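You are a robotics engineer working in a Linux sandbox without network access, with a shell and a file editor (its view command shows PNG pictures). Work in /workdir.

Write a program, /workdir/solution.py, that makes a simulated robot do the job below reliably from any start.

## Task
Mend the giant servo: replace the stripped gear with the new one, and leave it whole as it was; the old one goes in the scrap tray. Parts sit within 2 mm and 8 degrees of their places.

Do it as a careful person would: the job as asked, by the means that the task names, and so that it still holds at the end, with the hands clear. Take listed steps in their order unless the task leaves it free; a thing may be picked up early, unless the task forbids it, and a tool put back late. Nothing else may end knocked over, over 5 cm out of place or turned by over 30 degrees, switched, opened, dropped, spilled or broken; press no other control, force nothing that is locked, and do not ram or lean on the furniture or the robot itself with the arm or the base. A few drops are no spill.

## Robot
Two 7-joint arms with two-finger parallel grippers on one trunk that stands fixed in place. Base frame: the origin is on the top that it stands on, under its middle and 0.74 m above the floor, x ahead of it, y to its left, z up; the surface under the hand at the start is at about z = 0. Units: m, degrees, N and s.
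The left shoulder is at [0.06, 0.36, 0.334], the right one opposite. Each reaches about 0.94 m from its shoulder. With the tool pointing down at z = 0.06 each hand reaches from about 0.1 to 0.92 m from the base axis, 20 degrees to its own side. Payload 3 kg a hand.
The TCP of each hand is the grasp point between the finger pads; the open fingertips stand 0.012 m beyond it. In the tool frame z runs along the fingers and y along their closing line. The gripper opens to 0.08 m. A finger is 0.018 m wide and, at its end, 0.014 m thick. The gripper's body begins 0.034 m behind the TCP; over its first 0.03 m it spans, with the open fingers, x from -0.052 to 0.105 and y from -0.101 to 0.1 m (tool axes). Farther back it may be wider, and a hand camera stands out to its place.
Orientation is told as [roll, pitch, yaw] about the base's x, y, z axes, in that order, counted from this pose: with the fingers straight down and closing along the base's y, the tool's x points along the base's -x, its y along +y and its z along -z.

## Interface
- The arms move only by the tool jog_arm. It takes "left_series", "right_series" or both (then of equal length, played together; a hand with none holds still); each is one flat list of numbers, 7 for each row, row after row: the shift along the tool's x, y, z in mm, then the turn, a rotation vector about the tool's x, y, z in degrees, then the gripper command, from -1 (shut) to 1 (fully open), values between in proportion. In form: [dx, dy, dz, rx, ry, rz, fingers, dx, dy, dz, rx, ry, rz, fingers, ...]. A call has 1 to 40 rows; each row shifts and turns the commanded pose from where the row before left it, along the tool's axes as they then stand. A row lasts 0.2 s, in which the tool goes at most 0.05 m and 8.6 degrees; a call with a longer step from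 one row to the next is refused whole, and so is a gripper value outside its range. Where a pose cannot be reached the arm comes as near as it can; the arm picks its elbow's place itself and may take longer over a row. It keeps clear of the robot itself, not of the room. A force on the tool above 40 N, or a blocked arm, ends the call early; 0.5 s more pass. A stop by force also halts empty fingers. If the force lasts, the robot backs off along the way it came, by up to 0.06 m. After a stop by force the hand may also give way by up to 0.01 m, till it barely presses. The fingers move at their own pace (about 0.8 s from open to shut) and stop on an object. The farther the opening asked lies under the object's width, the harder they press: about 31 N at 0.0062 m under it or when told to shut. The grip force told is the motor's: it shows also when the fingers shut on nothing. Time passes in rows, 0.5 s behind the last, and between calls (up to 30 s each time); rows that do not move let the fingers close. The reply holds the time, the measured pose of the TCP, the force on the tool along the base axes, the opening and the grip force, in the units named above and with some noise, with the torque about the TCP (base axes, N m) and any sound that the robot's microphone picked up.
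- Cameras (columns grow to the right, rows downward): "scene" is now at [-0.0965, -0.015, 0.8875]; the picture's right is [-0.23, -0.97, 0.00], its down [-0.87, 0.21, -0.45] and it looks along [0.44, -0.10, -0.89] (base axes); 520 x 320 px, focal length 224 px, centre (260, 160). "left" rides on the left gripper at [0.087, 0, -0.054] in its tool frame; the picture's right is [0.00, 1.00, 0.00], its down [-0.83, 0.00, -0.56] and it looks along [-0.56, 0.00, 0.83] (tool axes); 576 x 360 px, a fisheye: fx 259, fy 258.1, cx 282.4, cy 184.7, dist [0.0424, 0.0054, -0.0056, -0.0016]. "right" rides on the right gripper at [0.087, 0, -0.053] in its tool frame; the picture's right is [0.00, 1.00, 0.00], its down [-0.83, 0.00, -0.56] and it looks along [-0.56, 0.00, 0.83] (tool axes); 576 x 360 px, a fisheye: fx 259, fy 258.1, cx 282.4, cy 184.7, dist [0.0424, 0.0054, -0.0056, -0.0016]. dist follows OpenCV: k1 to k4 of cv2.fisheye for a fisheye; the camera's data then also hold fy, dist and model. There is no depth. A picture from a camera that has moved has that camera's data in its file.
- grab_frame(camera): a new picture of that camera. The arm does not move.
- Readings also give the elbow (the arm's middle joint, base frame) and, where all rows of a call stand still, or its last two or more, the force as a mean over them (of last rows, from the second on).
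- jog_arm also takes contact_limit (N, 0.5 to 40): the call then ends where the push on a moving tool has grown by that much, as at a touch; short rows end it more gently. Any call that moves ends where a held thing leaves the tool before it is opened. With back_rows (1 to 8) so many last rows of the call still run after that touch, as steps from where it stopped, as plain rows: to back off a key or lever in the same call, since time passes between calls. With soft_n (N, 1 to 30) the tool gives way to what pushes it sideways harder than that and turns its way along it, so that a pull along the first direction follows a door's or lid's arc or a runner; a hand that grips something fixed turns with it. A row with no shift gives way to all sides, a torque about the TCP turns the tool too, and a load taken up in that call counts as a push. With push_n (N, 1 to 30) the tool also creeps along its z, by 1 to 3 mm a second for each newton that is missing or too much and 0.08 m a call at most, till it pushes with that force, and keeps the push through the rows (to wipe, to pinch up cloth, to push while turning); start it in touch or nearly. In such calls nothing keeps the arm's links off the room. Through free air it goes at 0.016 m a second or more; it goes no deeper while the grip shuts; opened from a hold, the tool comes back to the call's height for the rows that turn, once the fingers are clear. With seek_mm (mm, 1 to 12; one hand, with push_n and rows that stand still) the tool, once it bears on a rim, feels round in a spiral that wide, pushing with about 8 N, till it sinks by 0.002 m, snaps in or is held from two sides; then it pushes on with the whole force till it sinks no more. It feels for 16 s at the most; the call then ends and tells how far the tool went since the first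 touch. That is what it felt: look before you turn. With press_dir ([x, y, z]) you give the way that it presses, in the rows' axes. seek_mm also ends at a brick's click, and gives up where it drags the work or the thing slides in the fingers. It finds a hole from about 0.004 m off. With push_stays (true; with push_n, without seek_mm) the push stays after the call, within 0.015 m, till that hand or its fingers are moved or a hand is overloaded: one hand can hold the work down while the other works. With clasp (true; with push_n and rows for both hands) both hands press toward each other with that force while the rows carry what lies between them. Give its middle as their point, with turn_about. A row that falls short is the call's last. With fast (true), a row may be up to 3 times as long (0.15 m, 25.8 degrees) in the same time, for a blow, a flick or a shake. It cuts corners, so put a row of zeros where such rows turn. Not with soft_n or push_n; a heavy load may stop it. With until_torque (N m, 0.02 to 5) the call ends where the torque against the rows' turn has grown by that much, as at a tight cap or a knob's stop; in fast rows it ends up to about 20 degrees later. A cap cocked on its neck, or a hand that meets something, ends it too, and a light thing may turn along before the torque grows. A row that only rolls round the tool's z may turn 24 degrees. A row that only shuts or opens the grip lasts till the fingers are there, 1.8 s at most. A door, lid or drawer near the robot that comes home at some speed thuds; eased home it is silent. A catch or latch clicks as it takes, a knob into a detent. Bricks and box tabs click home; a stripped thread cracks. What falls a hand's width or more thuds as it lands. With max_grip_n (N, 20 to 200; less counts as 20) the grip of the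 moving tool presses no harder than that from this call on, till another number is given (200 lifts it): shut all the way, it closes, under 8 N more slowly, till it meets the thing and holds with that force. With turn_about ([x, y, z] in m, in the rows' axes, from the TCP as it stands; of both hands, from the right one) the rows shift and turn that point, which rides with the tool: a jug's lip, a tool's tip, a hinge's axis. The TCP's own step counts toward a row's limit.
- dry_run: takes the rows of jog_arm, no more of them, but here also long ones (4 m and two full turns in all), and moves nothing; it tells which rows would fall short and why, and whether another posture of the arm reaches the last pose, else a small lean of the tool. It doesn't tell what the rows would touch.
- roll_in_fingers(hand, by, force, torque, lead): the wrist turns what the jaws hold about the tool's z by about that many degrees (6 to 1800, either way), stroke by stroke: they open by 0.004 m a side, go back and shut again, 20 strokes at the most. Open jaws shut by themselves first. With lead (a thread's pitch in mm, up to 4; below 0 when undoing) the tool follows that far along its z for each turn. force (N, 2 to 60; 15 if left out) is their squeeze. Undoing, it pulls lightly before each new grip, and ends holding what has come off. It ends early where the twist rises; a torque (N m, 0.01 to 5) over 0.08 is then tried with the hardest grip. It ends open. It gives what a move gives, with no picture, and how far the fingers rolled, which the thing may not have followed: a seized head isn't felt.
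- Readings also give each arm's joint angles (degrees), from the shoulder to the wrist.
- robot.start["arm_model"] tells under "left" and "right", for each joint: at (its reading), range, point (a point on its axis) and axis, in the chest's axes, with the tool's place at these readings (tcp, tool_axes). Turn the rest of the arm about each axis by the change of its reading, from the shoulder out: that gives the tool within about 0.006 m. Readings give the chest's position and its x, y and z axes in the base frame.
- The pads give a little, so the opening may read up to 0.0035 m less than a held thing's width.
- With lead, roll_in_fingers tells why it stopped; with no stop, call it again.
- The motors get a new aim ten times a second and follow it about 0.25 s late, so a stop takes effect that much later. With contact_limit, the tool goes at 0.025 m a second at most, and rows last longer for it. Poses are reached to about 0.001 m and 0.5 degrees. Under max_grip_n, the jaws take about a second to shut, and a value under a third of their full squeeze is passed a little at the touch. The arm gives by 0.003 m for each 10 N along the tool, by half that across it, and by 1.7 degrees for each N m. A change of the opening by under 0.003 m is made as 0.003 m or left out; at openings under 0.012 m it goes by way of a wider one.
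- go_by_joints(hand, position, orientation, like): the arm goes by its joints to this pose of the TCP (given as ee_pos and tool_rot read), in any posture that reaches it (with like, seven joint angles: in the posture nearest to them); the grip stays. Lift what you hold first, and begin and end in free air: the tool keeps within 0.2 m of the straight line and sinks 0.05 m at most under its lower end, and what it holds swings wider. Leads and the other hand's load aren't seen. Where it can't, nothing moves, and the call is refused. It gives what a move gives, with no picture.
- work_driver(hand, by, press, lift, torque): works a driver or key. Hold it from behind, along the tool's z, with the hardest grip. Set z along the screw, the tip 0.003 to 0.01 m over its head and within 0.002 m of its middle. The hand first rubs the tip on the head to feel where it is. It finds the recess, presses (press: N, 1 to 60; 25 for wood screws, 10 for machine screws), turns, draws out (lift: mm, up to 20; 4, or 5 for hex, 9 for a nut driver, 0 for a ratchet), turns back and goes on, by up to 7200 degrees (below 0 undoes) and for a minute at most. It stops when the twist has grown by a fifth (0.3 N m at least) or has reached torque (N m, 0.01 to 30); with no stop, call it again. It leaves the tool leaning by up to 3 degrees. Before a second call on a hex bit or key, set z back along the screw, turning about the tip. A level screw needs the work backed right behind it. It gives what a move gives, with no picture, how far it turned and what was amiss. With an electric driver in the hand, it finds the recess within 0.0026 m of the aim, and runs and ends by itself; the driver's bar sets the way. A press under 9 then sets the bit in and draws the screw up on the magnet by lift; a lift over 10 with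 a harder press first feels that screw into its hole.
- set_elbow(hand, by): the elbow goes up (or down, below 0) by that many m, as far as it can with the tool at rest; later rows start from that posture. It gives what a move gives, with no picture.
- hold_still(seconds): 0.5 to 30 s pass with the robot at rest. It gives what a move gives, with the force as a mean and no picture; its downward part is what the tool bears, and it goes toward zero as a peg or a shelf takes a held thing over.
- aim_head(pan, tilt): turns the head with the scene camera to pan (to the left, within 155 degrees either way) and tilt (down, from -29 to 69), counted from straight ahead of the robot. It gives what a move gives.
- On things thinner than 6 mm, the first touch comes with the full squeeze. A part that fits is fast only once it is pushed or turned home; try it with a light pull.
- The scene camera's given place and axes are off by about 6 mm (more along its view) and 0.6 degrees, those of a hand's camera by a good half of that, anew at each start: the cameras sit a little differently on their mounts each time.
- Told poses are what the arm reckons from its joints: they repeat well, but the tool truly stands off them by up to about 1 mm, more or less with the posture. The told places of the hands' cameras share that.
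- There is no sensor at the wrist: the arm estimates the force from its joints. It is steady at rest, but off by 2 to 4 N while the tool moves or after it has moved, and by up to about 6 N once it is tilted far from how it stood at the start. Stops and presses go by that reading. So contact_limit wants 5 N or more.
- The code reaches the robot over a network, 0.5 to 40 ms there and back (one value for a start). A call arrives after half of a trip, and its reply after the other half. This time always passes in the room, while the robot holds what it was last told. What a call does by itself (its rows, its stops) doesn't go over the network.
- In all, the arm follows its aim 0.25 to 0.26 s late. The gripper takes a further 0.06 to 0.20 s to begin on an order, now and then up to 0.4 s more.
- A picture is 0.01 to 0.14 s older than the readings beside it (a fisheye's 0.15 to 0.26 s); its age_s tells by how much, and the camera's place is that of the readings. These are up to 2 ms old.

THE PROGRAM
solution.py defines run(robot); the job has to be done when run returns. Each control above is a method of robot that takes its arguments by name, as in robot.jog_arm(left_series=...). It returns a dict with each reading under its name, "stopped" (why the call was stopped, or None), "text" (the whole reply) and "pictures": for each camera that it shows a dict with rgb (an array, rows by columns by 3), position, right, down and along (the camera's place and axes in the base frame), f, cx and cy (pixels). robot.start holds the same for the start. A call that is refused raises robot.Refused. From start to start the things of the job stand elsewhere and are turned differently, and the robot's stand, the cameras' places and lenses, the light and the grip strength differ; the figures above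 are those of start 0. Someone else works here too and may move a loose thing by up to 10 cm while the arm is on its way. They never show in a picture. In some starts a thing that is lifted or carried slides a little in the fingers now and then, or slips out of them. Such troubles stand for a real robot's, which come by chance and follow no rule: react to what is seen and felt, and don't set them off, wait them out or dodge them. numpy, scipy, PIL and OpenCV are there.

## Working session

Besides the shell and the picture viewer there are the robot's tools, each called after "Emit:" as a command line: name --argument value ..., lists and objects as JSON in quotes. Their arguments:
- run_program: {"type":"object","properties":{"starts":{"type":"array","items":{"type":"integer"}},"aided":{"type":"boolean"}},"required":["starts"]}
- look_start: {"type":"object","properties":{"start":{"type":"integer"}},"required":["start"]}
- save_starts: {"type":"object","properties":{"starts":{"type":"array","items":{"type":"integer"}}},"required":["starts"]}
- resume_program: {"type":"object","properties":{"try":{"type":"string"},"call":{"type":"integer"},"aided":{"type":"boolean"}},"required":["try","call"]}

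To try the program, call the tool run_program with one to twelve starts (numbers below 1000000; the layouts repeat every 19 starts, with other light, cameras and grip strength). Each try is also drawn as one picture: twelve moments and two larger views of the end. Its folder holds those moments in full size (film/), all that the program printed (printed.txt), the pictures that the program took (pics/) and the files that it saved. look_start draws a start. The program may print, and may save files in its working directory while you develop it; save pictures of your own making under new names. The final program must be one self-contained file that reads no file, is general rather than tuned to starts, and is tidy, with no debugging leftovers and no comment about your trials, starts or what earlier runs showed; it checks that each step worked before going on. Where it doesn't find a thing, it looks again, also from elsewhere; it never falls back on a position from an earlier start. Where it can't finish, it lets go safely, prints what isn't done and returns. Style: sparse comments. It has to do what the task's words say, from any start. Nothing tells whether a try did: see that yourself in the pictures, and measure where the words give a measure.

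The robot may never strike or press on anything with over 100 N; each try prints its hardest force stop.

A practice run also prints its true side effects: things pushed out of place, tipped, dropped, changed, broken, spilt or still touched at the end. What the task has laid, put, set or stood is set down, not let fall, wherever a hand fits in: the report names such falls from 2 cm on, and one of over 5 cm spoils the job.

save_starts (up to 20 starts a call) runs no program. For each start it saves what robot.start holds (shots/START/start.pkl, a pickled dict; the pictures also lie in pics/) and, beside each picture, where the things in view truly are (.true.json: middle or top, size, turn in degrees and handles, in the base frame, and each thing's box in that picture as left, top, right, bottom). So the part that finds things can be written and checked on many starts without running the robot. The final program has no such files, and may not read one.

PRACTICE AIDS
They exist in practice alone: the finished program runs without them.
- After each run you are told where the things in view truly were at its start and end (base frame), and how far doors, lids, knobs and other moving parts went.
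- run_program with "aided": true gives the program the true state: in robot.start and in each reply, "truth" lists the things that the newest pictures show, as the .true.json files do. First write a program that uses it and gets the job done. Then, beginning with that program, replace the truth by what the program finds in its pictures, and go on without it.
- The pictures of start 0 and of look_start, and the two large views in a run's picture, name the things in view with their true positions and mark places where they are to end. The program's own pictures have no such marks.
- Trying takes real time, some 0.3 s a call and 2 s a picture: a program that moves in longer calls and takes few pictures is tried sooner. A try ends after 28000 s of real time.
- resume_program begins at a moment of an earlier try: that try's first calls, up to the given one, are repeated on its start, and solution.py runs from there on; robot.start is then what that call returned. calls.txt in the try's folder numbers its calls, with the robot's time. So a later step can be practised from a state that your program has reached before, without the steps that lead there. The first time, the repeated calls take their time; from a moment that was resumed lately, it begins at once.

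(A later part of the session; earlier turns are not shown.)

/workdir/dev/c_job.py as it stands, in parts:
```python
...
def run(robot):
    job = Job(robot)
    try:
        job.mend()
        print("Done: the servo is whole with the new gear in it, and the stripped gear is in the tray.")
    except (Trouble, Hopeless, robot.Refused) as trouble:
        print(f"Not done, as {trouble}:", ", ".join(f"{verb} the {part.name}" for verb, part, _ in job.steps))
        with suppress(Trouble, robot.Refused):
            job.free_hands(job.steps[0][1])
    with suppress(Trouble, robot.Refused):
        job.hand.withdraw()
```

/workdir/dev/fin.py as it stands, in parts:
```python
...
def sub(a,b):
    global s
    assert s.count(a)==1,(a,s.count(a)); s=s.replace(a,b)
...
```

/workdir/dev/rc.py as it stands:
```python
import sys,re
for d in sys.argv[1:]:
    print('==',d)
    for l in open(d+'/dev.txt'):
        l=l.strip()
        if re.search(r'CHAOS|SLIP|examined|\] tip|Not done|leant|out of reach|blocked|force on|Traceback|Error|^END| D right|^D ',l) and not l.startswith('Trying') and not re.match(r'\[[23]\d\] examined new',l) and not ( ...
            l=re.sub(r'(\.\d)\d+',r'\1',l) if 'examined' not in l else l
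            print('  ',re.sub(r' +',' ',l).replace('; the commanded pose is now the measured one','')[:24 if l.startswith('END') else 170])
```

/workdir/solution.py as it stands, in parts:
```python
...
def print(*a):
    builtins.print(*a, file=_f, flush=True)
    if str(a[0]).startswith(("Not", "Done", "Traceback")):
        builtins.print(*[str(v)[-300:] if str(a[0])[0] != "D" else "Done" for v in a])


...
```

Emit:
run_program --starts '[5001,5002,5003,5004,5005,5006,5007,5008,5009,5010,5011,5012]' --aided true

```text
start 5001: the program ran to its end; ended at 391 s after 285 calls; force stops 0; side effects: none; picture: runs/037_start5001/film.png
truly, at the start (base frame, m): new gear middle [0.255, -0.04, 0.03], turned -90.0 degrees; gear cover middle [0.275, 0.11, 0.083], turned -90.0 degrees; servo wheel middle [0.275, 0.091, 0.107], turned -90.0 degrees; scrap tray top [0.355, -0.14, 0.019], turned -90.0 degrees; giant servo leaflet middle [0.596, 0.144, 0.133], turned -91.0 degrees; scrap tray middle [0.355, -0.14, 0.026], turned -90.0 degrees; club t-shirt middle [0.444, -0.365, 0.035], its own corners (two of the hem, then the upper outer ends) [[0.363, -0.36, 0.002], [0.439, -0.342, 0.001], [0.46, -0.463, 0.001], [0.383, -0.292, 0.003]], the middle of its top edge [0.536, -0.418, 0.002], 17% lying open; servo board middle [0.315, 0.11, 0.015], turned -90.0 degrees; giant servo middle [0.275, 0.11, 0.054], turned -90.0 degrees
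truly, at the end (base frame, m): gear cover middle [0.275, 0.11, 0.083], turned -90.0 degrees; servo wheel middle [0.274, 0.091, 0.107], turned -90.0 degrees; stripped gear middle [0.355, -0.142, 0.024], turned -180.0 degrees; scrap tray top [0.355, -0.14, 0.019], turned -90.0 degrees; giant servo middle [0.275, 0.11, 0.054], turned -90.0 degrees; servo board middle [0.315, 0.11, 0.015], turned -90.0 degrees; giant servo leaflet middle [0.596, 0.144, 0.133], turned -91.0 degrees; scrap tray middle [0.355, -0.14, 0.026], turned -90.0 degrees; spares box leaflet middle [0.914, 0.67, 0.273], turned -90.0 degrees
Done

start 5002: the program ran to its end; ended at 332 s after 239 calls; force stops 0; side effects: none; picture: runs/037_start5002/film.png
truly, at the start (base frame, m): new gear middle [0.255, -0.04, 0.03], turned -90.0 degrees; gear cover middle [0.275, 0.11, 0.083], turned -90.0 degrees; servo wheel middle [0.275, 0.091, 0.107], turned -90.0 degrees; scrap tray top [0.355, -0.14, 0.019], turned -90.0 degrees; giant servo leaflet middle [0.57, 0.045, 0.133], turned -89.0 degrees; scrap tray middle [0.355, -0.14, 0.026], turned -90.0 degrees; giant servo middle [0.275, 0.11, 0.054], turned -90.0 degrees; servo board middle [0.315, 0.11, 0.015], turned -90.0 degrees
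truly, at the end (base frame, m): new gear middle [0.274, 0.129, 0.079], turned -90.0 degrees; gear cover middle [0.275, 0.11, 0.083], turned -90.0 degrees; servo wheel middle [0.274, 0.091, 0.107], turned -90.0 degrees; stripped gear middle [0.354, -0.141, 0.024], turned -180.0 degrees; scrap tray top [0.355, -0.14, 0.019], turned -90.0 degrees; giant servo middle [0.275, 0.11, 0.054], turned -90.0 degrees; servo board middle [0.315, 0.11, 0.015], turned -90.0 degrees; giant servo leaflet middle [0.57, 0.045, 0.133], turned -89.0 degrees; scrap tray middle [0.355, -0.14, 0.026], turned -90.0 degrees; spares box leaflet middle [0.914, 0.67, 0.273], turned -90.0 degrees
Done

start 5003: the program ran to its end; ended at 595 s after 363 calls; force stops 0; side effects: none; picture: runs/037_start5003/film.png
truly, at the start (base frame, m): new gear middle [0.255, -0.04, 0.03], turned -90.0 degrees; gear cover middle [0.275, 0.11, 0.083], turned -90.0 degrees; servo wheel middle [0.275, 0.091, 0.107], turned -90.0 degrees; scrap tray top [0.355, -0.14, 0.019], turned -90.0 degrees; giant servo leaflet middle [0.574, 0.086, 0.133], turned -83.0 degrees; scrap tray middle [0.355, -0.14, 0.026], turned -90.0 degrees; club t-shirt middle [0.444, -0.365, 0.035], its own corners (two of the hem, then the upper outer ends) [[0.363, -0.36, 0.002], [0.439, -0.342, 0.001], [0.46, -0.463, 0.001], [0.383, -0.292, 0.003]], the middle of its top edge [0.536, -0.418, 0.002], 17% lying open; giant servo middle [0.275, 0.11, 0.054], turned -90.0 degrees; servo board middle [0.315, 0.11, 0.015], turned -90.0 degrees
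truly, at the end (base frame, m): new gear middle [0.275, 0.129, 0.079], turned -90.0 degrees; gear cover middle [0.275, 0.11, 0.083], turned -90.0 degrees; servo wheel middle [0.275, 0.091, 0.107], turned -91.0 degrees; stripped gear middle [0.354, -0.14, 0.024], turned 180.0 degrees; scrap tray top [0.355, -0.14, 0.019], turned -90.0 degrees; giant servo middle [0.275, 0.11, 0.054], turned -90.0 degrees; servo board middle [0.315, 0.11, 0.015], turned -90.0 degrees; giant servo leaflet middle [0.574, 0.086, 0.133], turned -83.0 degrees; scrap tray middle [0.355, -0.14, 0.026], turned -90.0 degrees; spares box leaflet middle [0.914, 0.67, 0.273], turned -90.0 degrees
Done

start 5004: the program ran to its end; ended at 535 s after 350 calls; force stops 0; side effects: none; picture: runs/037_start5004/film.png
truly, at the start (base frame, m): new gear middle [0.255, -0.04, 0.03], turned -90.0 degrees; output gear middle [0.275, 0.091, 0.096], turned -90.0 degrees; gear cover middle [0.275, 0.11, 0.083], turned -90.0 degrees; servo wheel middle [0.275, 0.091, 0.107], turned -90.0 degrees; scrap tray top [0.355, -0.14, 0.019], turned -90.0 degrees; giant servo leaflet middle [0.565, 0.125, 0.133], turned -94.0 degrees; club t-shirt middle [0.444, -0.365, 0.035], its own corners (two of the hem, then the upper outer ends) [[0.363, -0.36, 0.002], [0.439, -0.342, 0.001], [0.46, -0.463, 0.001], [0.383, -0.292, 0.003]], the middle of its top edge [0.536, -0.418, 0.002], 17% lying open; scrap tray middle [0.355, -0.14, 0.026], turned -90.0 degrees; servo board middle [0.315, 0.11, 0.015], turned -90.0 degrees; giant servo middle [0.275, 0.11, 0.054], turned -90.0 degrees; carbon arm middle [0.659, -0.585, 0.213], turned -176.0 degrees
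truly, at the end (base frame, m): output gear middle [0.274, 0.09, 0.096], turned -80.0 degrees; gear cover middle [0.274, 0.109, 0.083], turned -90.0 degrees; servo wheel middle [0.274, 0.09, 0.107], turned -90.0 degrees; stripped gear middle [0.351, -0.142, 0.024], turned 151.0 degrees; scrap tray top [0.355, -0.14, 0.019], turned -90.0 degrees; giant servo middle [0.274, 0.109, 0.054], turned -90.0 degrees; servo board middle [0.315, 0.11, 0.015], turned -90.0 degrees; giant servo leaflet middle [0.565, 0.125, 0.133], turned -94.0 degrees; scrap tray middle [0.355, -0.14, 0.026], turned -90.0 degrees; spares box leaflet middle [0.914, 0.67, 0.273], turned -90.0 degrees
Done

start 5005: the program ran to its end; ended at 328 s after 238 calls; force stops 0; side effects: none; picture: runs/037_start5005/film.png
truly, at the start (base frame, m): new gear middle [0.255, -0.04, 0.03], turned -90.0 degrees; gear cover middle [0.275, 0.11, 0.083], turned -90.0 degrees; servo wheel middle [0.275, 0.091, 0.107], turned -90.0 degrees; scrap tray top [0.355, -0.14, 0.019], turned -90.0 degrees; giant servo leaflet middle [0.581, 0.144, 0.133], turned -98.0 degrees; scrap tray middle [0.355, -0.14, 0.026], turned -90.0 degrees; club t-shirt middle [0.444, -0.365, 0.035], its own corners (two of the hem, then the upper outer ends) [[0.363, -0.36, 0.002], [0.439, -0.342, 0.001], [0.46, -0.463, 0.001], [0.383, -0.292, 0.003]], the middle of its top edge [0.536, -0.418, 0.002], 17% lying open
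truly, at the end (base frame, m): new gear middle [0.275, 0.129, 0.079], turned -90.0 degrees; gear cover middle [0.275, 0.11, 0.083], turned -90.0 degrees; servo wheel middle [0.275, 0.091, 0.107], turned -91.0 degrees; stripped gear middle [0.355, -0.14, 0.024], turned -154.0 degrees; scrap tray top [0.355, -0.14, 0.019], turned -90.0 degrees; giant servo middle [0.275, 0.11, 0.054], turned -90.0 degrees; servo board middle [0.315, 0.11, 0.015], turned -90.0 degrees; giant servo leaflet middle [0.581, 0.144, 0.133], turned -98.0 degrees; scrap tray middle [0.355, -0.14, 0.026], turned -90.0 degrees; spares box leaflet middle [0.914, 0.67, 0.273], turned -90.0 degrees
Done

start 5006: the program ran to its end; ended at 313 s after 227 calls; force stops 0; side effects: none; picture: runs/037_start5006/film.png
truly, at the start (base frame, m): new gear middle [0.255, -0.04, 0.03], turned -90.0 degrees; gear cover middle [0.275, 0.11, 0.083], turned -90.0 degrees; servo wheel middle [0.275, 0.091, 0.107], turned -90.0 degrees; scrap tray top [0.355, -0.14, 0.019], turned -90.0 degrees; giant servo leaflet middle [0.585, 0.213, 0.133], turned -82.0 degrees; scrap tray middle [0.355, -0.14, 0.026], turned -90.0 degrees; giant servo middle [0.275, 0.11, 0.054], turned -90.0 degrees; servo board middle [0.315, 0.11, 0.015], turned -90.0 degrees; club t-shirt middle [0.444, -0.365, 0.035], its own corners (two of the hem, then the upper outer ends) [[0.363, -0.361, 0.002], [0.439, -0.342, 0.001], [0.46, -0.463, 0.001], [0.383, -0.292, 0.003]], the middle of its top edge [0.535, -0.418, 0.002], 17% lying open
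truly, at the end (base frame, m): new gear middle [0.275, 0.128, 0.079], turned -90.0 degrees; gear cover middle [0.275, 0.11, 0.083], turned -90.0 degrees; servo wheel middle [0.275, 0.09, 0.107], turned -90.0 degrees; stripped gear middle [0.354, -0.141, 0.024], turned -178.0 degrees; scrap tray top [0.355, -0.14, 0.019], turned -90.0 degrees; giant servo middle [0.275, 0.11, 0.054], turned -90.0 degrees; servo board middle [0.315, 0.11, 0.015], turned -90.0 degrees; scrap tray middle [0.355, -0.14, 0.026], turned -90.0 degrees; giant servo leaflet middle [0.585, 0.213, 0.133], turned -82.0 degrees; spares box leaflet middle [0.914, 0.67, 0.273], turned -90.0 degrees
Done

start 5007: the program ran to its end; ended at 347 s after 245 calls; force stops 0; side effects: none; picture: runs/037_start5007/film.png
truly, at the start (base frame, m): new gear middle [0.255, -0.04, 0.03], turned -90.0 degrees; gear cover middle [0.275, 0.11, 0.083], turned -90.0 degrees; servo wheel middle [0.275, 0.091, 0.107], turned -90.0 degrees; scrap tray top [0.355, -0.14, 0.019], turned -90.0 degrees; giant servo leaflet middle [0.58, 0.19, 0.133], turned -82.0 degrees; scrap tray middle [0.355, -0.14, 0.026], turned -90.0 degrees; giant servo middle [0.275, 0.11, 0.054], turned -90.0 degrees; servo board middle [0.315, 0.11, 0.015], turned -90.0 degrees; club t-shirt middle [0.444, -0.365, 0.035], its own corners (two of the hem, then the upper outer ends) [[0.363, -0.361, 0.002], [0.439, -0.342, 0.001], [0.46, -0.463, 0.001], [0.383, -0.292, 0.003]], the middle of its top edge [0.535, -0.418, 0.002], 17% lying open; spares box leaflet middle [0.914, 0.67, 0.273], turned -90.0 degrees
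truly, at the end (base frame, m): gear cover middle [0.275, 0.11, 0.083], turned -90.0 degrees; servo wheel middle [0.275, 0.09, 0.107], turned -90.0 degrees; stripped gear middle [0.352, -0.142, 0.024], turned 180.0 degrees; scrap tray top [0.355, -0.14, 0.019], turned -90.0 degrees; giant servo middle [0.275, 0.11, 0.054], turned -90.0 degrees; servo board middle [0.315, 0.11, 0.015], turned -90.0 degrees; scrap tray middle [0.355, -0.14, 0.026], turned -90.0 degrees; giant servo leaflet middle [0.58, 0.19, 0.133], turned -82.0 degrees; spares box leaflet middle [0.914, 0.67, 0.273], turned -90.0 degrees
Done

start 5008: the program ran to its end; ended at 313 s after 223 calls; force stops 0; side effects: none; picture: runs/037_start5008/film.png
truly, at the start (base frame, m): new gear middle [0.255, -0.04, 0.03], turned -90.0 degrees; gear cover middle [0.275, 0.11, 0.083], turned -90.0 degrees; servo wheel middle [0.275, 0.091, 0.107], turned -90.0 degrees; scrap tray top [0.355, -0.14, 0.019], turned -90.0 degrees; giant servo leaflet middle [0.591, 0.094, 0.133], turned -90.0 degrees; scrap tray middle [0.355, -0.14, 0.026], turned -90.0 degrees; giant servo middle [0.275, 0.11, 0.054], turned -90.0 degrees; servo board middle [0.315, 0.11, 0.015], turned -90.0 degrees; club t-shirt middle [0.444, -0.365, 0.035], its own corners (two of the hem, then the upper outer ends) [[0.363, -0.36, 0.002], [0.439, -0.342, 0.001], [0.46, -0.463, 0.001], [0.383, -0.292, 0.003]], the middle of its top edge [0.536, -0.418, 0.002], 17% lying open
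truly, at the end (base frame, m): new gear middle [0.275, 0.129, 0.079], turned -90.0 degrees; gear cover middle [0.275, 0.11, 0.083], turned -90.0 degrees; servo wheel middle [0.275, 0.091, 0.107], turned -90.0 degrees; stripped gear middle [0.353, -0.14, 0.024], turned -179.0 degrees; scrap tray top [0.355, -0.14, 0.019], turned -90.0 degrees; giant servo middle [0.275, 0.11, 0.054], turned -90.0 degrees; servo board middle [0.315, 0.11, 0.015], turned -90.0 degrees; giant servo leaflet middle [0.591, 0.094, 0.133], turned -90.0 degrees; scrap tray middle [0.355, -0.14, 0.026], turned -90.0 degrees; spares box leaflet middle [0.914, 0.67, 0.273], turned -90.0 degrees
Done

start 5009: the program ran to its end; ended at 483 s after 291 calls; force stops 0; side effects: none; picture: runs/037_start5009/film.png
truly, at the start (base frame, m): new gear middle [0.255, -0.04, 0.03], turned -90.0 degrees; gear cover middle [0.275, 0.11, 0.083], turned -90.0 degrees; servo wheel middle [0.275, 0.091, 0.107], turned -90.0 degrees; scrap tray top [0.355, -0.14, 0.019], turned -90.0 degrees; giant servo leaflet middle [0.609, 0.184, 0.133], turned -90.0 degrees; scrap tray middle [0.355, -0.14, 0.026], turned -90.0 degrees; giant servo middle [0.275, 0.11, 0.054], turned -90.0 degrees; servo board middle [0.315, 0.11, 0.015], turned -90.0 degrees; club t-shirt middle [0.444, -0.365, 0.035], its own corners (two of the hem, then the upper outer ends) [[0.363, -0.361, 0.002], [0.439, -0.342, 0.001], [0.46, -0.463, 0.001], [0.383, -0.292, 0.003]], the middle of its top edge [0.535, -0.418, 0.002], 17% lying open
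truly, at the end (base frame, m): new gear middle [0.275, 0.128, 0.079], turned -86.0 degrees; gear cover middle [0.275, 0.11, 0.083], turned -90.0 degrees; servo wheel middle [0.275, 0.09, 0.107], turned -108.0 degrees; stripped gear middle [0.355, -0.139, 0.024], turned -161.0 degrees; scrap tray top [0.355, -0.14, 0.019], turned -90.0 degrees; giant servo middle [0.275, 0.11, 0.054], turned -90.0 degrees; servo board middle [0.315, 0.11, 0.015], turned -90.0 degrees; scrap tray middle [0.355, -0.14, 0.026], turned -90.0 degrees; giant servo leaflet middle [0.609, 0.184, 0.133], turned -90.0 degrees; spares box leaflet middle [0.914, 0.67, 0.273], turned -90.0 degrees
Done

start 5010: the program ran to its end; ended at 324 s after 243 calls; force stops 0; side effects: none; picture: runs/037_start5010/film.png
truly, at the start (base frame, m): new gear middle [0.205, -0.04, 0.03], turned -90.0 degrees; gear cover middle [0.225, 0.11, 0.083], turned -90.0 degrees; servo wheel middle [0.225, 0.091, 0.107], turned -90.0 degrees; scrap tray top [0.305, -0.14, 0.019], turned -90.0 degrees; giant servo leaflet middle [0.529, 0.102, 0.133], turned -90.0 degrees; spares box leaflet middle [0.864, 0.67, 0.273], turned -90.0 degrees
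truly, at the end (base frame, m): gear cover middle [0.225, 0.11, 0.083], turned -90.0 degrees; servo wheel middle [0.225, 0.091, 0.107], turned -90.0 degrees; stripped gear middle [0.291, -0.114, 0.024], turned -157.0 degrees; scrap tray top [0.305, -0.14, 0.019], turned -90.0 degrees; giant servo leaflet middle [0.529, 0.102, 0.133], turned -90.0 degrees; giant servo middle [0.225, 0.11, 0.054], turned -90.0 degrees; servo board middle [0.265, 0.11, 0.015], turned -90.0 degrees; scrap tray middle [0.305, -0.14, 0.026], turned -90.0 degrees; spares box leaflet middle [0.864, 0.67, 0.273], turned -90.0 degrees
Done

start 5011: the program ran to its end; ended at 320 s after 240 calls; force stops 0; side effects: none; picture: runs/037_start5011/film.png
truly, at the start (base frame, m): new gear middle [0.255, -0.04, 0.03], turned -90.0 degrees; output gear middle [0.275, 0.091, 0.096], turned -90.0 degrees; gear cover middle [0.275, 0.11, 0.083], turned -90.0 degrees; servo wheel middle [0.275, 0.091, 0.107], turned -90.0 degrees; scrap tray top [0.355, -0.14, 0.019], turned -90.0 degrees; giant servo leaflet middle [0.608, 0.048, 0.133], turned -91.0 degrees; scrap tray middle [0.355, -0.14, 0.026], turned -90.0 degrees; club t-shirt middle [0.444, -0.365, 0.035], its own corners (two of the hem, then the upper outer ends) [[0.363, -0.36, 0.002], [0.439, -0.342, 0.001], [0.46, -0.463, 0.001], [0.383, -0.292, 0.003]], the middle of its top edge [0.536, -0.418, 0.002], 17% lying open
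truly, at the end (base frame, m): new gear middle [0.274, 0.129, 0.079], turned -90.0 degrees; output gear middle [0.274, 0.091, 0.096], turned -73.0 degrees; gear cover middle [0.274, 0.11, 0.083], turned -90.0 degrees; servo wheel middle [0.274, 0.091, 0.107], turned -90.0 degrees; stripped gear middle [0.354, -0.141, 0.024], turned -180.0 degrees; scrap tray top [0.355, -0.14, 0.019], turned -90.0 degrees; giant servo middle [0.274, 0.11, 0.054], turned -90.0 degrees; servo board middle [0.315, 0.11, 0.015], turned -90.0 degrees; giant servo leaflet middle [0.608, 0.048, 0.133], turned -91.0 degrees; scrap tray middle [0.355, -0.14, 0.026], turned -90.0 degrees; spares box leaflet middle [0.914, 0.67, 0.273], turned -90.0 degrees
Done

start 5012: the program ran to its end; ended at 383 s after 273 calls; force stops 0; side effects: none; picture: runs/037_start5012/film.png
truly, at the start (base frame, m): new gear middle [0.255, -0.04, 0.03], turned -90.0 degrees; output gear middle [0.275, 0.091, 0.096], turned -90.0 degrees; gear cover middle [0.275, 0.11, 0.083], turned -90.0 degrees; servo wheel middle [0.275, 0.091, 0.107], turned -90.0 degrees; scrap tray top [0.355, -0.14, 0.019], turned -90.0 degrees; giant servo leaflet middle [0.594, 0.092, 0.133], turned -87.0 degrees; scrap tray middle [0.355, -0.14, 0.026], turned -90.0 degrees; club t-shirt middle [0.444, -0.365, 0.035], its own corners (two of the hem, then the upper outer ends) [[0.363, -0.36, 0.002], [0.439, -0.342, 0.001], [0.46, -0.463, 0.001], [0.383, -0.292, 0.003]], the middle of its top edge [0.536, -0.418, 0.002], 17% lying open; servo board middle [0.315, 0.11, 0.015], turned -90.0 degrees; giant servo middle [0.275, 0.11, 0.054], turned -90.0 degrees
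truly, at the end (base frame, m): new gear middle [0.275, 0.129, 0.079], turned -60.0 degrees; output gear middle [0.275, 0.091, 0.096], turned -89.0 degrees; gear cover middle [0.275, 0.11, 0.083], turned -90.0 degrees; servo wheel middle [0.275, 0.091, 0.107], turned -90.0 degrees; stripped gear middle [0.354, -0.143, 0.024], turned -180.0 degrees; scrap tray top [0.355, -0.14, 0.019], turned -90.0 degrees; giant servo middle [0.275, 0.11, 0.054], turned -90.0 degrees; servo board middle [0.315, 0.11, 0.015], turned -90.0 degrees; giant servo leaflet middle [0.594, 0.092, 0.133], turned -87.0 degrees; scrap tray middle [0.355, -0.14, 0.026], turned -90.0 degrees; spares box leaflet middle [0.914, 0.67, 0.273], turned -90.0 degrees
Done
```

```bash
cd /workdir; for s in 5001 5003 5004 5007 5009 5010 5012; do python3 dev/rc.py runs/037_start$s | cut -c1-150 | grep -v END | head -16; done; grep -n "stripped gear \[" runs/037_start5010/dev.txt | tail -5 | cut -c1-150
```

```text
== runs/037_start5001
   [223] SLIP cover stopped in row 6 (right hand): the held thing left the tool [346.6 12.3 146.3 90.2 0.2 -0.2]
   [235] examined cover [346.14 13.16 28.86] 0.724 1.068 0.978 True [347. 14. 29. -89. 0.]
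== runs/037_start5003
   [197] SLIP cover stopped in row 6 (right hand): the held thing left the tool [346.3 15.3 147.7 90.5 0.1 0. ]
   [209] examined cover [377.64 15.36 32.76] 89.274 0.99 1.0 True [377. 15. 33. -90. 90.]
   [210] tip [ 373.0 15.3 36.7 -179.5 10. 0. ] 99.2 156.0
   [222] SLIP cover stopped in row 10 (right hand): the held thing left the tool [364.9 -6. 116.4 153. 25.1 -0.2]
   [234] examined cover [386.27 -4.4 30.62] 176.933 0.903 0.926 True [ 387. -6. 29. -108. 180.]
   [237] tip [386.2 -4.4 29. -18.2 0. 0. ] 0.0 0.0
   [262] examined cover [346.44 -23.32 29.53] 177.869 0.9 0.932 True [347. -24. 29. 90. 180.]
   [315] examined cover [345.65 218.99 29.11] 0.127 1.219 0.969 True [345. 218. 29. -90. 0.]
== runs/037_start5004
   [61] SLIP cover something is in the way of the cover [347.1 208.3 51.1 90.2 0.1 0.2]
   [83] examined cover [346.8 238.18 28.16] 1.108 1.123 0.972 True [348. 238. 29. -90. 0.]
   [197] SLIP brass gear stopped in row 9 (right hand): the held thing left the tool [278.6 196.4 117.2 97.8 -10. 0. ]
   [212] examined brass gear [278.21 228.29 19.93] 0.423 0.744 0.849 True [280. 228. 20. -94. 0.]
   [223] SLIP brass gear stopped in row 13 (right hand): the held thing left the tool [273.5 109.7 115.9 90.7 0. 0. ]
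   [235] examined brass gear [270.55 107.61 92.56] 51.217 0.706 0.916 True [ 272. 107. 93. -133. 50.]
   [236] tip [271.9 109.0 95.9 45.8 0. 0. ] 51.2 7.0
   [261] examined brass gear [287.03 -62.8 20.12] 1.528 0.776 0.958 True [288. -63. 20. -96. 0.]
== runs/037_start5007
   [158] SLIP brass gear the brass gear is not where it was [282.2 336. 65.6 90.4 -0.1 0.1]
   [174] examined brass gear [220.53 243.52 20.66] 1.347 0.852 0.872 True [221. 244. 20. -91. 0.]
== runs/037_start5009
   [157] SLIP output gear stopped in row 5 (right hand): the held thing left the tool [313.4 -29.5 116.6 89.7 0.1 -0.1]
   [169] examined output gear [320.56 -52.7 25.47] 1.389 0.728 1.0 True [320. -54. 26. -75. 0.]
   [194] SLIP cover the cover is not where it was [350. 80.2 84.7 89.9 -0.1 -0.2]
   [206] examined cover [413.05 -16.2 28.63] 0.278 1.2 0.939 True [412. -17. 29. -82. 0.]
   [209] tip [413.0 -16.2 29. 8.5 0. 0. ] 0.0 7.9
   [230] examined cover [350.99 -20.44 28.39] 0.143 1.222 0.964 True [350. -22. 29. 90. 0.]
== runs/037_start5010
   [129] SLIP stripped gear stopped in row 15 (right hand): the held thing left the tool [ 300.9 -140.2 116.4 -0.3 0. 0. ]
   [143] examined stripped gear [ 290.94 -112.9 24.1 ] 2.273 0.673 0.943 True [ 291. -114. 24. -157. 0.]
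== runs/037_start5012
   [206] SLIP cover stopped in row 7 (right hand): the held thing left the tool [336.3 214.7 147.9 89.6 -0.2 0. ]
   [220] examined cover [355.11 227.78 28.38] 0.386 1.203 0.977 True [356. 229. 29. -89. 0.]
48:      T[127] stripped gear [225, 129, 96, -90.0, 1] rel [-0.9 -1.  -7.5]
50:      T[129] stripped gear [291, -114, 24, -157.0, 0] 
55:[137] lead stripped gear [ 291.79 -115.68   22.  ] 0.87
56:[143] examined stripped gear [ 290.94 -112.9    24.1 ] 2.273 0.673 0.943 True [ 291. -114.   24. -157.    0.]
118:[241] lead stripped gear [ 291.79 -115.68   22.  ] 0.883
```

```bash
cd /workdir/dev; python3 - <<'E'
from ed import *
sub(C,"    except (Trouble, Hopeless, robot.Refused) as trouble:\n        print(f\"Not done","    except Exception as trouble:\n        print(f\"Not done")
E
python3 fin.py; cd ..; python3 -m py_compile solution.py; cp solution.py dev/final_b.py; mkdir -p dev/v7; cp dev/a_vision.py dev/b_hand.py dev/c_job.py dev/v7/; wc -l solution.py; awk 'length>116' solution.py; grep -n "#\|print(" solution.py; grep -n -i "note\|truth\|start [0-9]\|trial\|earlier" solution.py; md5sum solution.py
```

```text
1310 solution.py
507:        self.sag = 0.0  # how much lower than thought the load may hang
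1270:                print("Trying again:", trouble)
1291:        # Last check: the stripped gear is still in the tray.
1304:        print("Done: the servo is whole with the new gear in it, and the stripped gear is in the tray.")
1306:        print(f"Not done, as {trouble}:", ", ".join(f"{verb} the {part.name}" for verb, part, _ in job.steps))
b33610ec6b6d99d753bae01ddd924a99  solution.py
```

Emit:
run_program --starts '[70300,70301,70302,70303,70304,70305,70306,70307,70308,70309,70310,70311]' --aided false

```text
start 70300: the program ran to its end; ended at 445 s after 304 calls; force stops 0; side effects: none; picture: runs/038_start70300/film.png
truly, at the start (base frame, m): new gear middle [0.255, -0.14, 0.03], turned -90.0 degrees; gear cover middle [0.275, 0.01, 0.083], turned -90.0 degrees; servo wheel middle [0.275, -0.009, 0.107], turned -90.0 degrees; scrap tray top [0.355, -0.24, 0.019], turned -90.0 degrees; giant servo leaflet middle [0.589, 0.096, 0.133], turned -86.0 degrees; club t-shirt middle [0.444, -0.465, 0.035], its own corners (two of the hem, then the upper outer ends) [[0.363, -0.46, 0.002], [0.439, -0.442, 0.001], [0.46, -0.563, 0.001], [0.383, -0.392, 0.003]], the middle of its top edge [0.536, -0.518, 0.002], 17% lying open; scrap tray middle [0.355, -0.24, 0.026], turned -90.0 degrees; carbon arm middle [0.659, -0.685, 0.213], turned -176.0 degrees
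truly, at the end (base frame, m): gear cover middle [0.275, 0.01, 0.083], turned -90.0 degrees; servo wheel middle [0.275, -0.01, 0.107], turned -90.0 degrees; stripped gear middle [0.357, -0.241, 0.024], turned 180.0 degrees; scrap tray top [0.355, -0.24, 0.019], turned -90.0 degrees; giant servo middle [0.275, 0.01, 0.054], turned -90.0 degrees; servo board middle [0.315, 0.01, 0.015], turned -90.0 degrees; giant servo leaflet middle [0.589, 0.096, 0.133], turned -86.0 degrees; spares box leaflet middle [0.914, 0.57, 0.273], turned -90.0 degrees; scrap tray middle [0.355, -0.24, 0.026], turned -90.0 degrees
Trying again: the cover does not come off
Trying again: the output gear is not in the fingers
Done: the servo is whole with the new gear in it, and the stripped gear is in the tray.

start 70301: the program ran to its end; ended at 363 s after 240 calls; force stops 0; side effects: none; picture: runs/038_start70301/film.png
truly, at the start (base frame, m): new gear middle [0.255, -0.04, 0.03], turned -90.0 degrees; gear cover middle [0.275, 0.11, 0.083], turned -90.0 degrees; servo wheel middle [0.275, 0.091, 0.107], turned -90.0 degrees; scrap tray top [0.355, -0.14, 0.019], turned -90.0 degrees; giant servo leaflet middle [0.56, 0.11, 0.133], turned -90.0 degrees; scrap tray middle [0.355, -0.14, 0.026], turned -90.0 degrees; servo board middle [0.315, 0.11, 0.015], turned -90.0 degrees; giant servo middle [0.275, 0.11, 0.054], turned -90.0 degrees; club t-shirt middle [0.444, -0.365, 0.035], its own corners (two of the hem, then the upper outer ends) [[0.363, -0.36, 0.002], [0.439, -0.342, 0.001], [0.46, -0.463, 0.001], [0.383, -0.292, 0.003]], the middle of its top edge [0.536, -0.418, 0.002], 17% lying open
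truly, at the end (base frame, m): new gear middle [0.275, 0.129, 0.079], turned -90.0 degrees; gear cover middle [0.275, 0.11, 0.083], turned -90.0 degrees; servo wheel middle [0.274, 0.091, 0.107], turned -90.0 degrees; stripped gear middle [0.351, -0.14, 0.024], turned -180.0 degrees; scrap tray top [0.355, -0.14, 0.019], turned -90.0 degrees; giant servo middle [0.275, 0.11, 0.054], turned -90.0 degrees; servo board middle [0.315, 0.11, 0.015], turned -90.0 degrees; giant servo leaflet middle [0.56, 0.11, 0.133], turned -90.0 degrees; scrap tray middle [0.355, -0.14, 0.026], turned -90.0 degrees; spares box leaflet middle [0.914, 0.67, 0.273], turned -90.0 degrees
Trying again: the cover is not where it was
Done: the servo is whole with the new gear in it, and the stripped gear is in the tray.

start 70302: the program ran to its end; ended at 352 s after 245 calls; force stops 0; side effects: none; picture: runs/038_start70302/film.png
truly, at the start (base frame, m): new gear middle [0.255, -0.04, 0.03], turned -90.0 degrees; gear cover middle [0.275, 0.11, 0.083], turned -90.0 degrees; servo wheel middle [0.275, 0.091, 0.107], turned -90.0 degrees; scrap tray top [0.355, -0.14, 0.019], turned -90.0 degrees; giant servo leaflet middle [0.573, -0.008, 0.133], turned -92.0 degrees; scrap tray middle [0.355, -0.14, 0.026], turned -90.0 degrees; club t-shirt middle [0.444, -0.365, 0.035], its own corners (two of the hem, then the upper outer ends) [[0.363, -0.36, 0.002], [0.439, -0.342, 0.001], [0.46, -0.463, 0.001], [0.383, -0.292, 0.003]], the middle of its top edge [0.536, -0.418, 0.002], 17% lying open
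truly, at the end (base frame, m): new gear middle [0.275, 0.129, 0.079], turned -90.0 degrees; gear cover middle [0.275, 0.11, 0.083], turned -90.0 degrees; servo wheel middle [0.275, 0.091, 0.107], turned -90.0 degrees; stripped gear middle [0.353, -0.14, 0.024], turned -180.0 degrees; scrap tray top [0.355, -0.14, 0.019], turned -90.0 degrees; giant servo middle [0.275, 0.11, 0.054], turned -90.0 degrees; servo board middle [0.315, 0.11, 0.015], turned -90.0 degrees; giant servo leaflet middle [0.573, -0.008, 0.133], turned -92.0 degrees; scrap tray middle [0.355, -0.14, 0.026], turned -90.0 degrees; spares box leaflet middle [0.914, 0.67, 0.273], turned -90.0 degrees
Trying again: the output gear is not where it was
Done: the servo is whole with the new gear in it, and the stripped gear is in the tray.

start 70303: the program ran to its end; ended at 339 s after 241 calls; force stops 0; side effects: none; picture: runs/038_start70303/film.png
truly, at the start (base frame, m): new gear middle [0.205, -0.09, 0.03], turned -90.0 degrees; gear cover middle [0.225, 0.06, 0.083], turned -90.0 degrees; servo wheel middle [0.225, 0.041, 0.107], turned -90.0 degrees; scrap tray top [0.305, -0.19, 0.019], turned -90.0 degrees; giant servo leaflet middle [0.54, 0.023, 0.133], turned -87.0 degrees; scrap tray middle [0.305, -0.19, 0.026], turned -90.0 degrees; club t-shirt middle [0.394, -0.415, 0.035], its own corners (two of the hem, then the upper outer ends) [[0.313, -0.41, 0.002], [0.389, -0.392, 0.001], [0.41, -0.513, 0.001], [0.333, -0.342, 0.003]], the middle of its top edge [0.486, -0.468, 0.002], 17% lying open; servo board middle [0.265, 0.06, 0.015], turned -90.0 degrees; giant servo middle [0.225, 0.06, 0.054], turned -90.0 degrees
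truly, at the end (base frame, m): new gear middle [0.225, 0.079, 0.079], turned -90.0 degrees; gear cover middle [0.225, 0.06, 0.083], turned -90.0 degrees; servo wheel middle [0.225, 0.041, 0.107], turned -90.0 degrees; stripped gear middle [0.298, -0.19, 0.024], turned 180.0 degrees; scrap tray top [0.305, -0.19, 0.019], turned -90.0 degrees; giant servo middle [0.225, 0.06, 0.054], turned -90.0 degrees; giant servo leaflet middle [0.54, 0.023, 0.133], turned -87.0 degrees; servo board middle [0.265, 0.06, 0.015], turned -90.0 degrees; spares box leaflet middle [0.864, 0.62, 0.273], turned -90.0 degrees; scrap tray middle [0.305, -0.19, 0.026], turned -90.0 degrees
Done: the servo is whole with the new gear in it, and the stripped gear is in the tray.

start 70304: the program ran to its end; ended at 331 s after 227 calls; force stops 0; side effects: none; picture: runs/038_start70304/film.png
truly, at the start (base frame, m): new gear middle [0.255, -0.04, 0.03], turned -90.0 degrees; gear cover middle [0.275, 0.11, 0.083], turned -90.0 degrees; servo wheel middle [0.275, 0.091, 0.107], turned -90.0 degrees; scrap tray top [0.355, -0.14, 0.019], turned -90.0 degrees; scrap tray middle [0.355, -0.14, 0.026], turned -90.0 degrees; club t-shirt middle [0.444, -0.365, 0.035], its own corners (two of the hem, then the upper outer ends) [[0.363, -0.361, 0.002], [0.439, -0.342, 0.001], [0.46, -0.463, 0.001], [0.383, -0.292, 0.003]], the middle of its top edge [0.535, -0.418, 0.002], 17% lying open; giant servo leaflet middle [0.596, 0.143, 0.133], turned -91.0 degrees; giant servo middle [0.275, 0.11, 0.054], turned -90.0 degrees; servo board middle [0.315, 0.11, 0.015], turned -90.0 degrees
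truly, at the end (base frame, m): new gear middle [0.275, 0.129, 0.079], turned -90.0 degrees; gear cover middle [0.275, 0.109, 0.083], turned -90.0 degrees; servo wheel middle [0.275, 0.091, 0.108], turned -90.0 degrees; stripped gear middle [0.357, -0.143, 0.024], turned -180.0 degrees; scrap tray top [0.355, -0.14, 0.019], turned -90.0 degrees; giant servo middle [0.275, 0.11, 0.054], turned -90.0 degrees; servo board middle [0.315, 0.11, 0.015], turned -90.0 degrees; giant servo leaflet middle [0.596, 0.143, 0.133], turned -91.0 degrees; scrap tray middle [0.355, -0.14, 0.026], turned -90.0 degrees; spares box leaflet middle [0.914, 0.67, 0.273], turned -90.0 degrees
Done: the servo is whole with the new gear in it, and the stripped gear is in the tray.

start 70305: the program ran to its end; ended at 315 s after 228 calls; force stops 0; side effects: none; picture: runs/038_start70305/film.png
truly, at the start (base frame, m): new gear middle [0.255, -0.04, 0.03], turned -90.0 degrees; gear cover middle [0.275, 0.11, 0.083], turned -90.0 degrees; servo wheel middle [0.275, 0.091, 0.107], turned -90.0 degrees; scrap tray top [0.355, -0.14, 0.019], turned -90.0 degrees; giant servo leaflet middle [0.57, 0.045, 0.133], turned -89.0 degrees; scrap tray middle [0.355, -0.14, 0.026], turned -90.0 degrees; giant servo middle [0.275, 0.11, 0.054], turned -90.0 degrees; servo board middle [0.315, 0.11, 0.015], turned -90.0 degrees
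truly, at the end (base frame, m): new gear middle [0.275, 0.129, 0.079], turned -90.0 degrees; gear cover middle [0.275, 0.11, 0.083], turned -90.0 degrees; servo wheel middle [0.275, 0.091, 0.107], turned -90.0 degrees; stripped gear middle [0.356, -0.141, 0.024], turned -180.0 degrees; scrap tray top [0.355, -0.14, 0.019], turned -90.0 degrees; giant servo middle [0.275, 0.11, 0.054], turned -90.0 degrees; servo board middle [0.315, 0.11, 0.015], turned -90.0 degrees; giant servo leaflet middle [0.57, 0.045, 0.133], turned -89.0 degrees; scrap tray middle [0.355, -0.14, 0.026], turned -90.0 degrees; spares box leaflet middle [0.914, 0.67, 0.273], turned -90.0 degrees
Done: the servo is whole with the new gear in it, and the stripped gear is in the tray.

start 70306: the program ran to its end; ended at 322 s after 228 calls; force stops 0; side effects: none; picture: runs/038_start70306/film.png
truly, at the start (base frame, m): new gear middle [0.255, -0.04, 0.03], turned -90.0 degrees; gear cover middle [0.275, 0.11, 0.083], turned -90.0 degrees; servo wheel middle [0.275, 0.091, 0.107], turned -90.0 degrees; scrap tray top [0.355, -0.14, 0.019], turned -90.0 degrees; giant servo leaflet middle [0.574, 0.086, 0.133], turned -83.0 degrees; giant servo middle [0.275, 0.11, 0.054], turned -90.0 degrees; servo board middle [0.315, 0.11, 0.015], turned -90.0 degrees; club t-shirt middle [0.444, -0.365, 0.035], its own corners (two of the hem, then the upper outer ends) [[0.363, -0.36, 0.002], [0.439, -0.342, 0.001], [0.46, -0.463, 0.001], [0.383, -0.292, 0.003]], the middle of its top edge [0.536, -0.418, 0.002], 17% lying open; scrap tray middle [0.355, -0.14, 0.026], turned -90.0 degrees
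truly, at the end (base frame, m): new gear middle [0.275, 0.129, 0.079], turned -90.0 degrees; gear cover middle [0.275, 0.11, 0.083], turned -90.0 degrees; servo wheel middle [0.275, 0.091, 0.107], turned -90.0 degrees; stripped gear middle [0.355, -0.143, 0.024], turned -180.0 degrees; scrap tray top [0.355, -0.14, 0.019], turned -90.0 degrees; giant servo middle [0.275, 0.11, 0.054], turned -90.0 degrees; servo board middle [0.315, 0.11, 0.015], turned -90.0 degrees; giant servo leaflet middle [0.574, 0.086, 0.133], turned -83.0 degrees; scrap tray middle [0.355, -0.14, 0.026], turned -90.0 degrees; spares box leaflet middle [0.914, 0.67, 0.273], turned -90.0 degrees
Done: the servo is whole with the new gear in it, and the stripped gear is in the tray.

start 70307: the program ran to its end; ended at 462 s after 291 calls; force stops 0; side effects: none; picture: runs/038_start70307/film.png
truly, at the start (base frame, m): new gear middle [0.255, -0.04, 0.03], turned -90.0 degrees; gear cover middle [0.275, 0.11, 0.083], turned -90.0 degrees; servo wheel middle [0.275, 0.091, 0.107], turned -90.0 degrees; scrap tray top [0.355, -0.14, 0.019], turned -90.0 degrees; giant servo leaflet middle [0.565, 0.125, 0.133], turned -94.0 degrees; giant servo middle [0.275, 0.11, 0.054], turned -90.0 degrees; servo board middle [0.315, 0.11, 0.015], turned -90.0 degrees
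truly, at the end (base frame, m): new gear middle [0.275, 0.129, 0.079], turned -90.0 degrees; gear cover middle [0.275, 0.11, 0.083], turned -90.0 degrees; servo wheel middle [0.275, 0.091, 0.107], turned -90.0 degrees; stripped gear middle [0.352, -0.139, 0.024], turned 178.0 degrees; scrap tray top [0.355, -0.14, 0.019], turned -90.0 degrees; giant servo middle [0.275, 0.11, 0.054], turned -90.0 degrees; servo board middle [0.315, 0.11, 0.015], turned -90.0 degrees; giant servo leaflet middle [0.565, 0.125, 0.133], turned -94.0 degrees; scrap tray middle [0.355, -0.14, 0.026], turned -90.0 degrees; spares box leaflet middle [0.914, 0.67, 0.273], turned -90.0 degrees
Trying again: stopped in row 5 (right hand): the held thing left the tool; the commanded pose is now the measured one
Done: the servo is whole with the new gear in it, and the stripped gear is in the tray.

start 70308: the program ran to its end; ended at 320 s after 233 calls; force stops 0; side effects: none; picture: runs/038_start70308/film.png
truly, at the start (base frame, m): new gear middle [0.255, -0.04, 0.03], turned -90.0 degrees; gear cover middle [0.275, 0.11, 0.083], turned -90.0 degrees; servo wheel middle [0.275, 0.091, 0.107], turned -90.0 degrees; scrap tray top [0.355, -0.14, 0.019], turned -90.0 degrees; giant servo leaflet middle [0.581, 0.144, 0.133], turned -98.0 degrees; scrap tray middle [0.355, -0.14, 0.026], turned -90.0 degrees; club t-shirt middle [0.444, -0.365, 0.035], its own corners (two of the hem, then the upper outer ends) [[0.363, -0.36, 0.002], [0.439, -0.342, 0.001], [0.46, -0.463, 0.001], [0.383, -0.292, 0.003]], the middle of its top edge [0.536, -0.418, 0.002], 17% lying open
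truly, at the end (base frame, m): gear cover middle [0.275, 0.11, 0.083], turned -90.0 degrees; servo wheel middle [0.275, 0.091, 0.107], turned -90.0 degrees; stripped gear middle [0.353, -0.139, 0.024], turned 180.0 degrees; scrap tray top [0.355, -0.14, 0.019], turned -90.0 degrees; giant servo middle [0.275, 0.11, 0.054], turned -90.0 degrees; servo board middle [0.315, 0.11, 0.015], turned -90.0 degrees; giant servo leaflet middle [0.581, 0.144, 0.133], turned -98.0 degrees; scrap tray middle [0.355, -0.14, 0.026], turned -90.0 degrees; spares box leaflet middle [0.914, 0.67, 0.273], turned -90.0 degrees
Done: the servo is whole with the new gear in it, and the stripped gear is in the tray.

start 70309: the program ran to its end; ended at 361 s after 269 calls; force stops 0; side effects: none; picture: runs/038_start70309/film.png
truly, at the start (base frame, m): gear cover middle [0.275, 0.11, 0.083], turned -90.0 degrees; servo wheel middle [0.275, 0.091, 0.107], turned -90.0 degrees; scrap tray top [0.355, -0.14, 0.019], turned -90.0 degrees; giant servo leaflet middle [0.585, 0.213, 0.133], turned -82.0 degrees; scrap tray middle [0.355, -0.14, 0.026], turned -90.0 degrees; club t-shirt middle [0.444, -0.365, 0.035], its own corners (two of the hem, then the upper outer ends) [[0.363, -0.361, 0.002], [0.439, -0.342, 0.001], [0.46, -0.463, 0.001], [0.383, -0.292, 0.003]], the middle of its top edge [0.535, -0.418, 0.002], 17% lying open; servo board middle [0.315, 0.11, 0.015], turned -90.0 degrees; giant servo middle [0.275, 0.11, 0.054], turned -90.0 degrees
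truly, at the end (base frame, m): gear cover middle [0.274, 0.109, 0.083], turned -90.0 degrees; servo wheel middle [0.274, 0.09, 0.107], turned -90.0 degrees; stripped gear middle [0.35, -0.143, 0.024], turned 151.0 degrees; scrap tray top [0.355, -0.14, 0.019], turned -90.0 degrees; giant servo middle [0.274, 0.109, 0.054], turned -90.0 degrees; servo board middle [0.315, 0.11, 0.015], turned -90.0 degrees; scrap tray middle [0.355, -0.14, 0.026], turned -90.0 degrees; giant servo leaflet middle [0.585, 0.213, 0.133], turned -82.0 degrees; spares box leaflet middle [0.914, 0.67, 0.273], turned -90.0 degrees
Trying again: the brass gear is not where it was
Done: the servo is whole with the new gear in it, and the stripped gear is in the tray.

start 70310: the program ran to its end; ended at 398 s after 250 calls; force stops 0; side effects: none; picture: runs/038_start70310/film.png
truly, at the start (base frame, m): new gear middle [0.255, -0.04, 0.03], turned -90.0 degrees; gear cover middle [0.275, 0.11, 0.083], turned -90.0 degrees; servo wheel middle [0.275, 0.091, 0.107], turned -90.0 degrees; scrap tray top [0.355, -0.14, 0.019], turned -90.0 degrees; giant servo leaflet middle [0.58, 0.191, 0.133], turned -82.0 degrees; scrap tray middle [0.355, -0.14, 0.026], turned -90.0 degrees; club t-shirt middle [0.444, -0.365, 0.035], its own corners (two of the hem, then the upper outer ends) [[0.363, -0.36, 0.002], [0.439, -0.342, 0.001], [0.46, -0.463, 0.001], [0.383, -0.292, 0.003]], the middle of its top edge [0.536, -0.418, 0.002], 17% lying open
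truly, at the end (base frame, m): gear cover middle [0.275, 0.11, 0.083], turned -90.0 degrees; servo wheel middle [0.275, 0.091, 0.107], turned -90.0 degrees; stripped gear middle [0.352, -0.141, 0.024], turned -179.0 degrees; scrap tray top [0.355, -0.14, 0.019], turned -90.0 degrees; giant servo middle [0.275, 0.11, 0.054], turned -90.0 degrees; servo board middle [0.315, 0.11, 0.015], turned -90.0 degrees; scrap tray middle [0.355, -0.14, 0.026], turned -90.0 degrees; giant servo leaflet middle [0.58, 0.191, 0.133], turned -82.0 degrees; spares box leaflet middle [0.914, 0.67, 0.273], turned -90.0 degrees
Trying again: stopped in row 4 (right hand): the held thing left the tool; the commanded pose is now the measured one
Trying again: the brass gear is not where it was
Done: the servo is whole with the new gear in it, and the stripped gear is in the tray.

start 70311: the program ran to its end; ended at 355 s after 242 calls; force stops 0; side effects: none; picture: runs/038_start70311/film.png
truly, at the start (base frame, m): gear cover middle [0.275, 0.11, 0.083], turned -90.0 degrees; servo wheel middle [0.275, 0.091, 0.107], turned -90.0 degrees; scrap tray top [0.355, -0.14, 0.019], turned -90.0 degrees; giant servo leaflet middle [0.591, 0.094, 0.133], turned -90.0 degrees; scrap tray middle [0.355, -0.14, 0.026], turned -90.0 degrees; club t-shirt middle [0.444, -0.365, 0.035], its own corners (two of the hem, then the upper outer ends) [[0.363, -0.36, 0.002], [0.439, -0.342, 0.001], [0.46, -0.463, 0.001], [0.383, -0.292, 0.003]], the middle of its top edge [0.536, -0.418, 0.002], 17% lying open
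truly, at the end (base frame, m): gear cover middle [0.274, 0.11, 0.083], turned -90.0 degrees; servo wheel middle [0.274, 0.091, 0.107], turned -78.0 degrees; stripped gear middle [0.351, -0.14, 0.024], turned -180.0 degrees; scrap tray top [0.355, -0.14, 0.019], turned -90.0 degrees; giant servo middle [0.274, 0.11, 0.054], turned -90.0 degrees; servo board middle [0.315, 0.11, 0.015], turned -90.0 degrees; giant servo leaflet middle [0.591, 0.094, 0.133], turned -90.0 degrees; scrap tray middle [0.355, -0.14, 0.026], turned -90.0 degrees; spares box leaflet middle [0.914, 0.67, 0.273], turned -90.0 degrees
Trying again: the output gear is not in the fingers
Done: the servo is whole with the new gear in it, and the stripped gear is in the tray.
```

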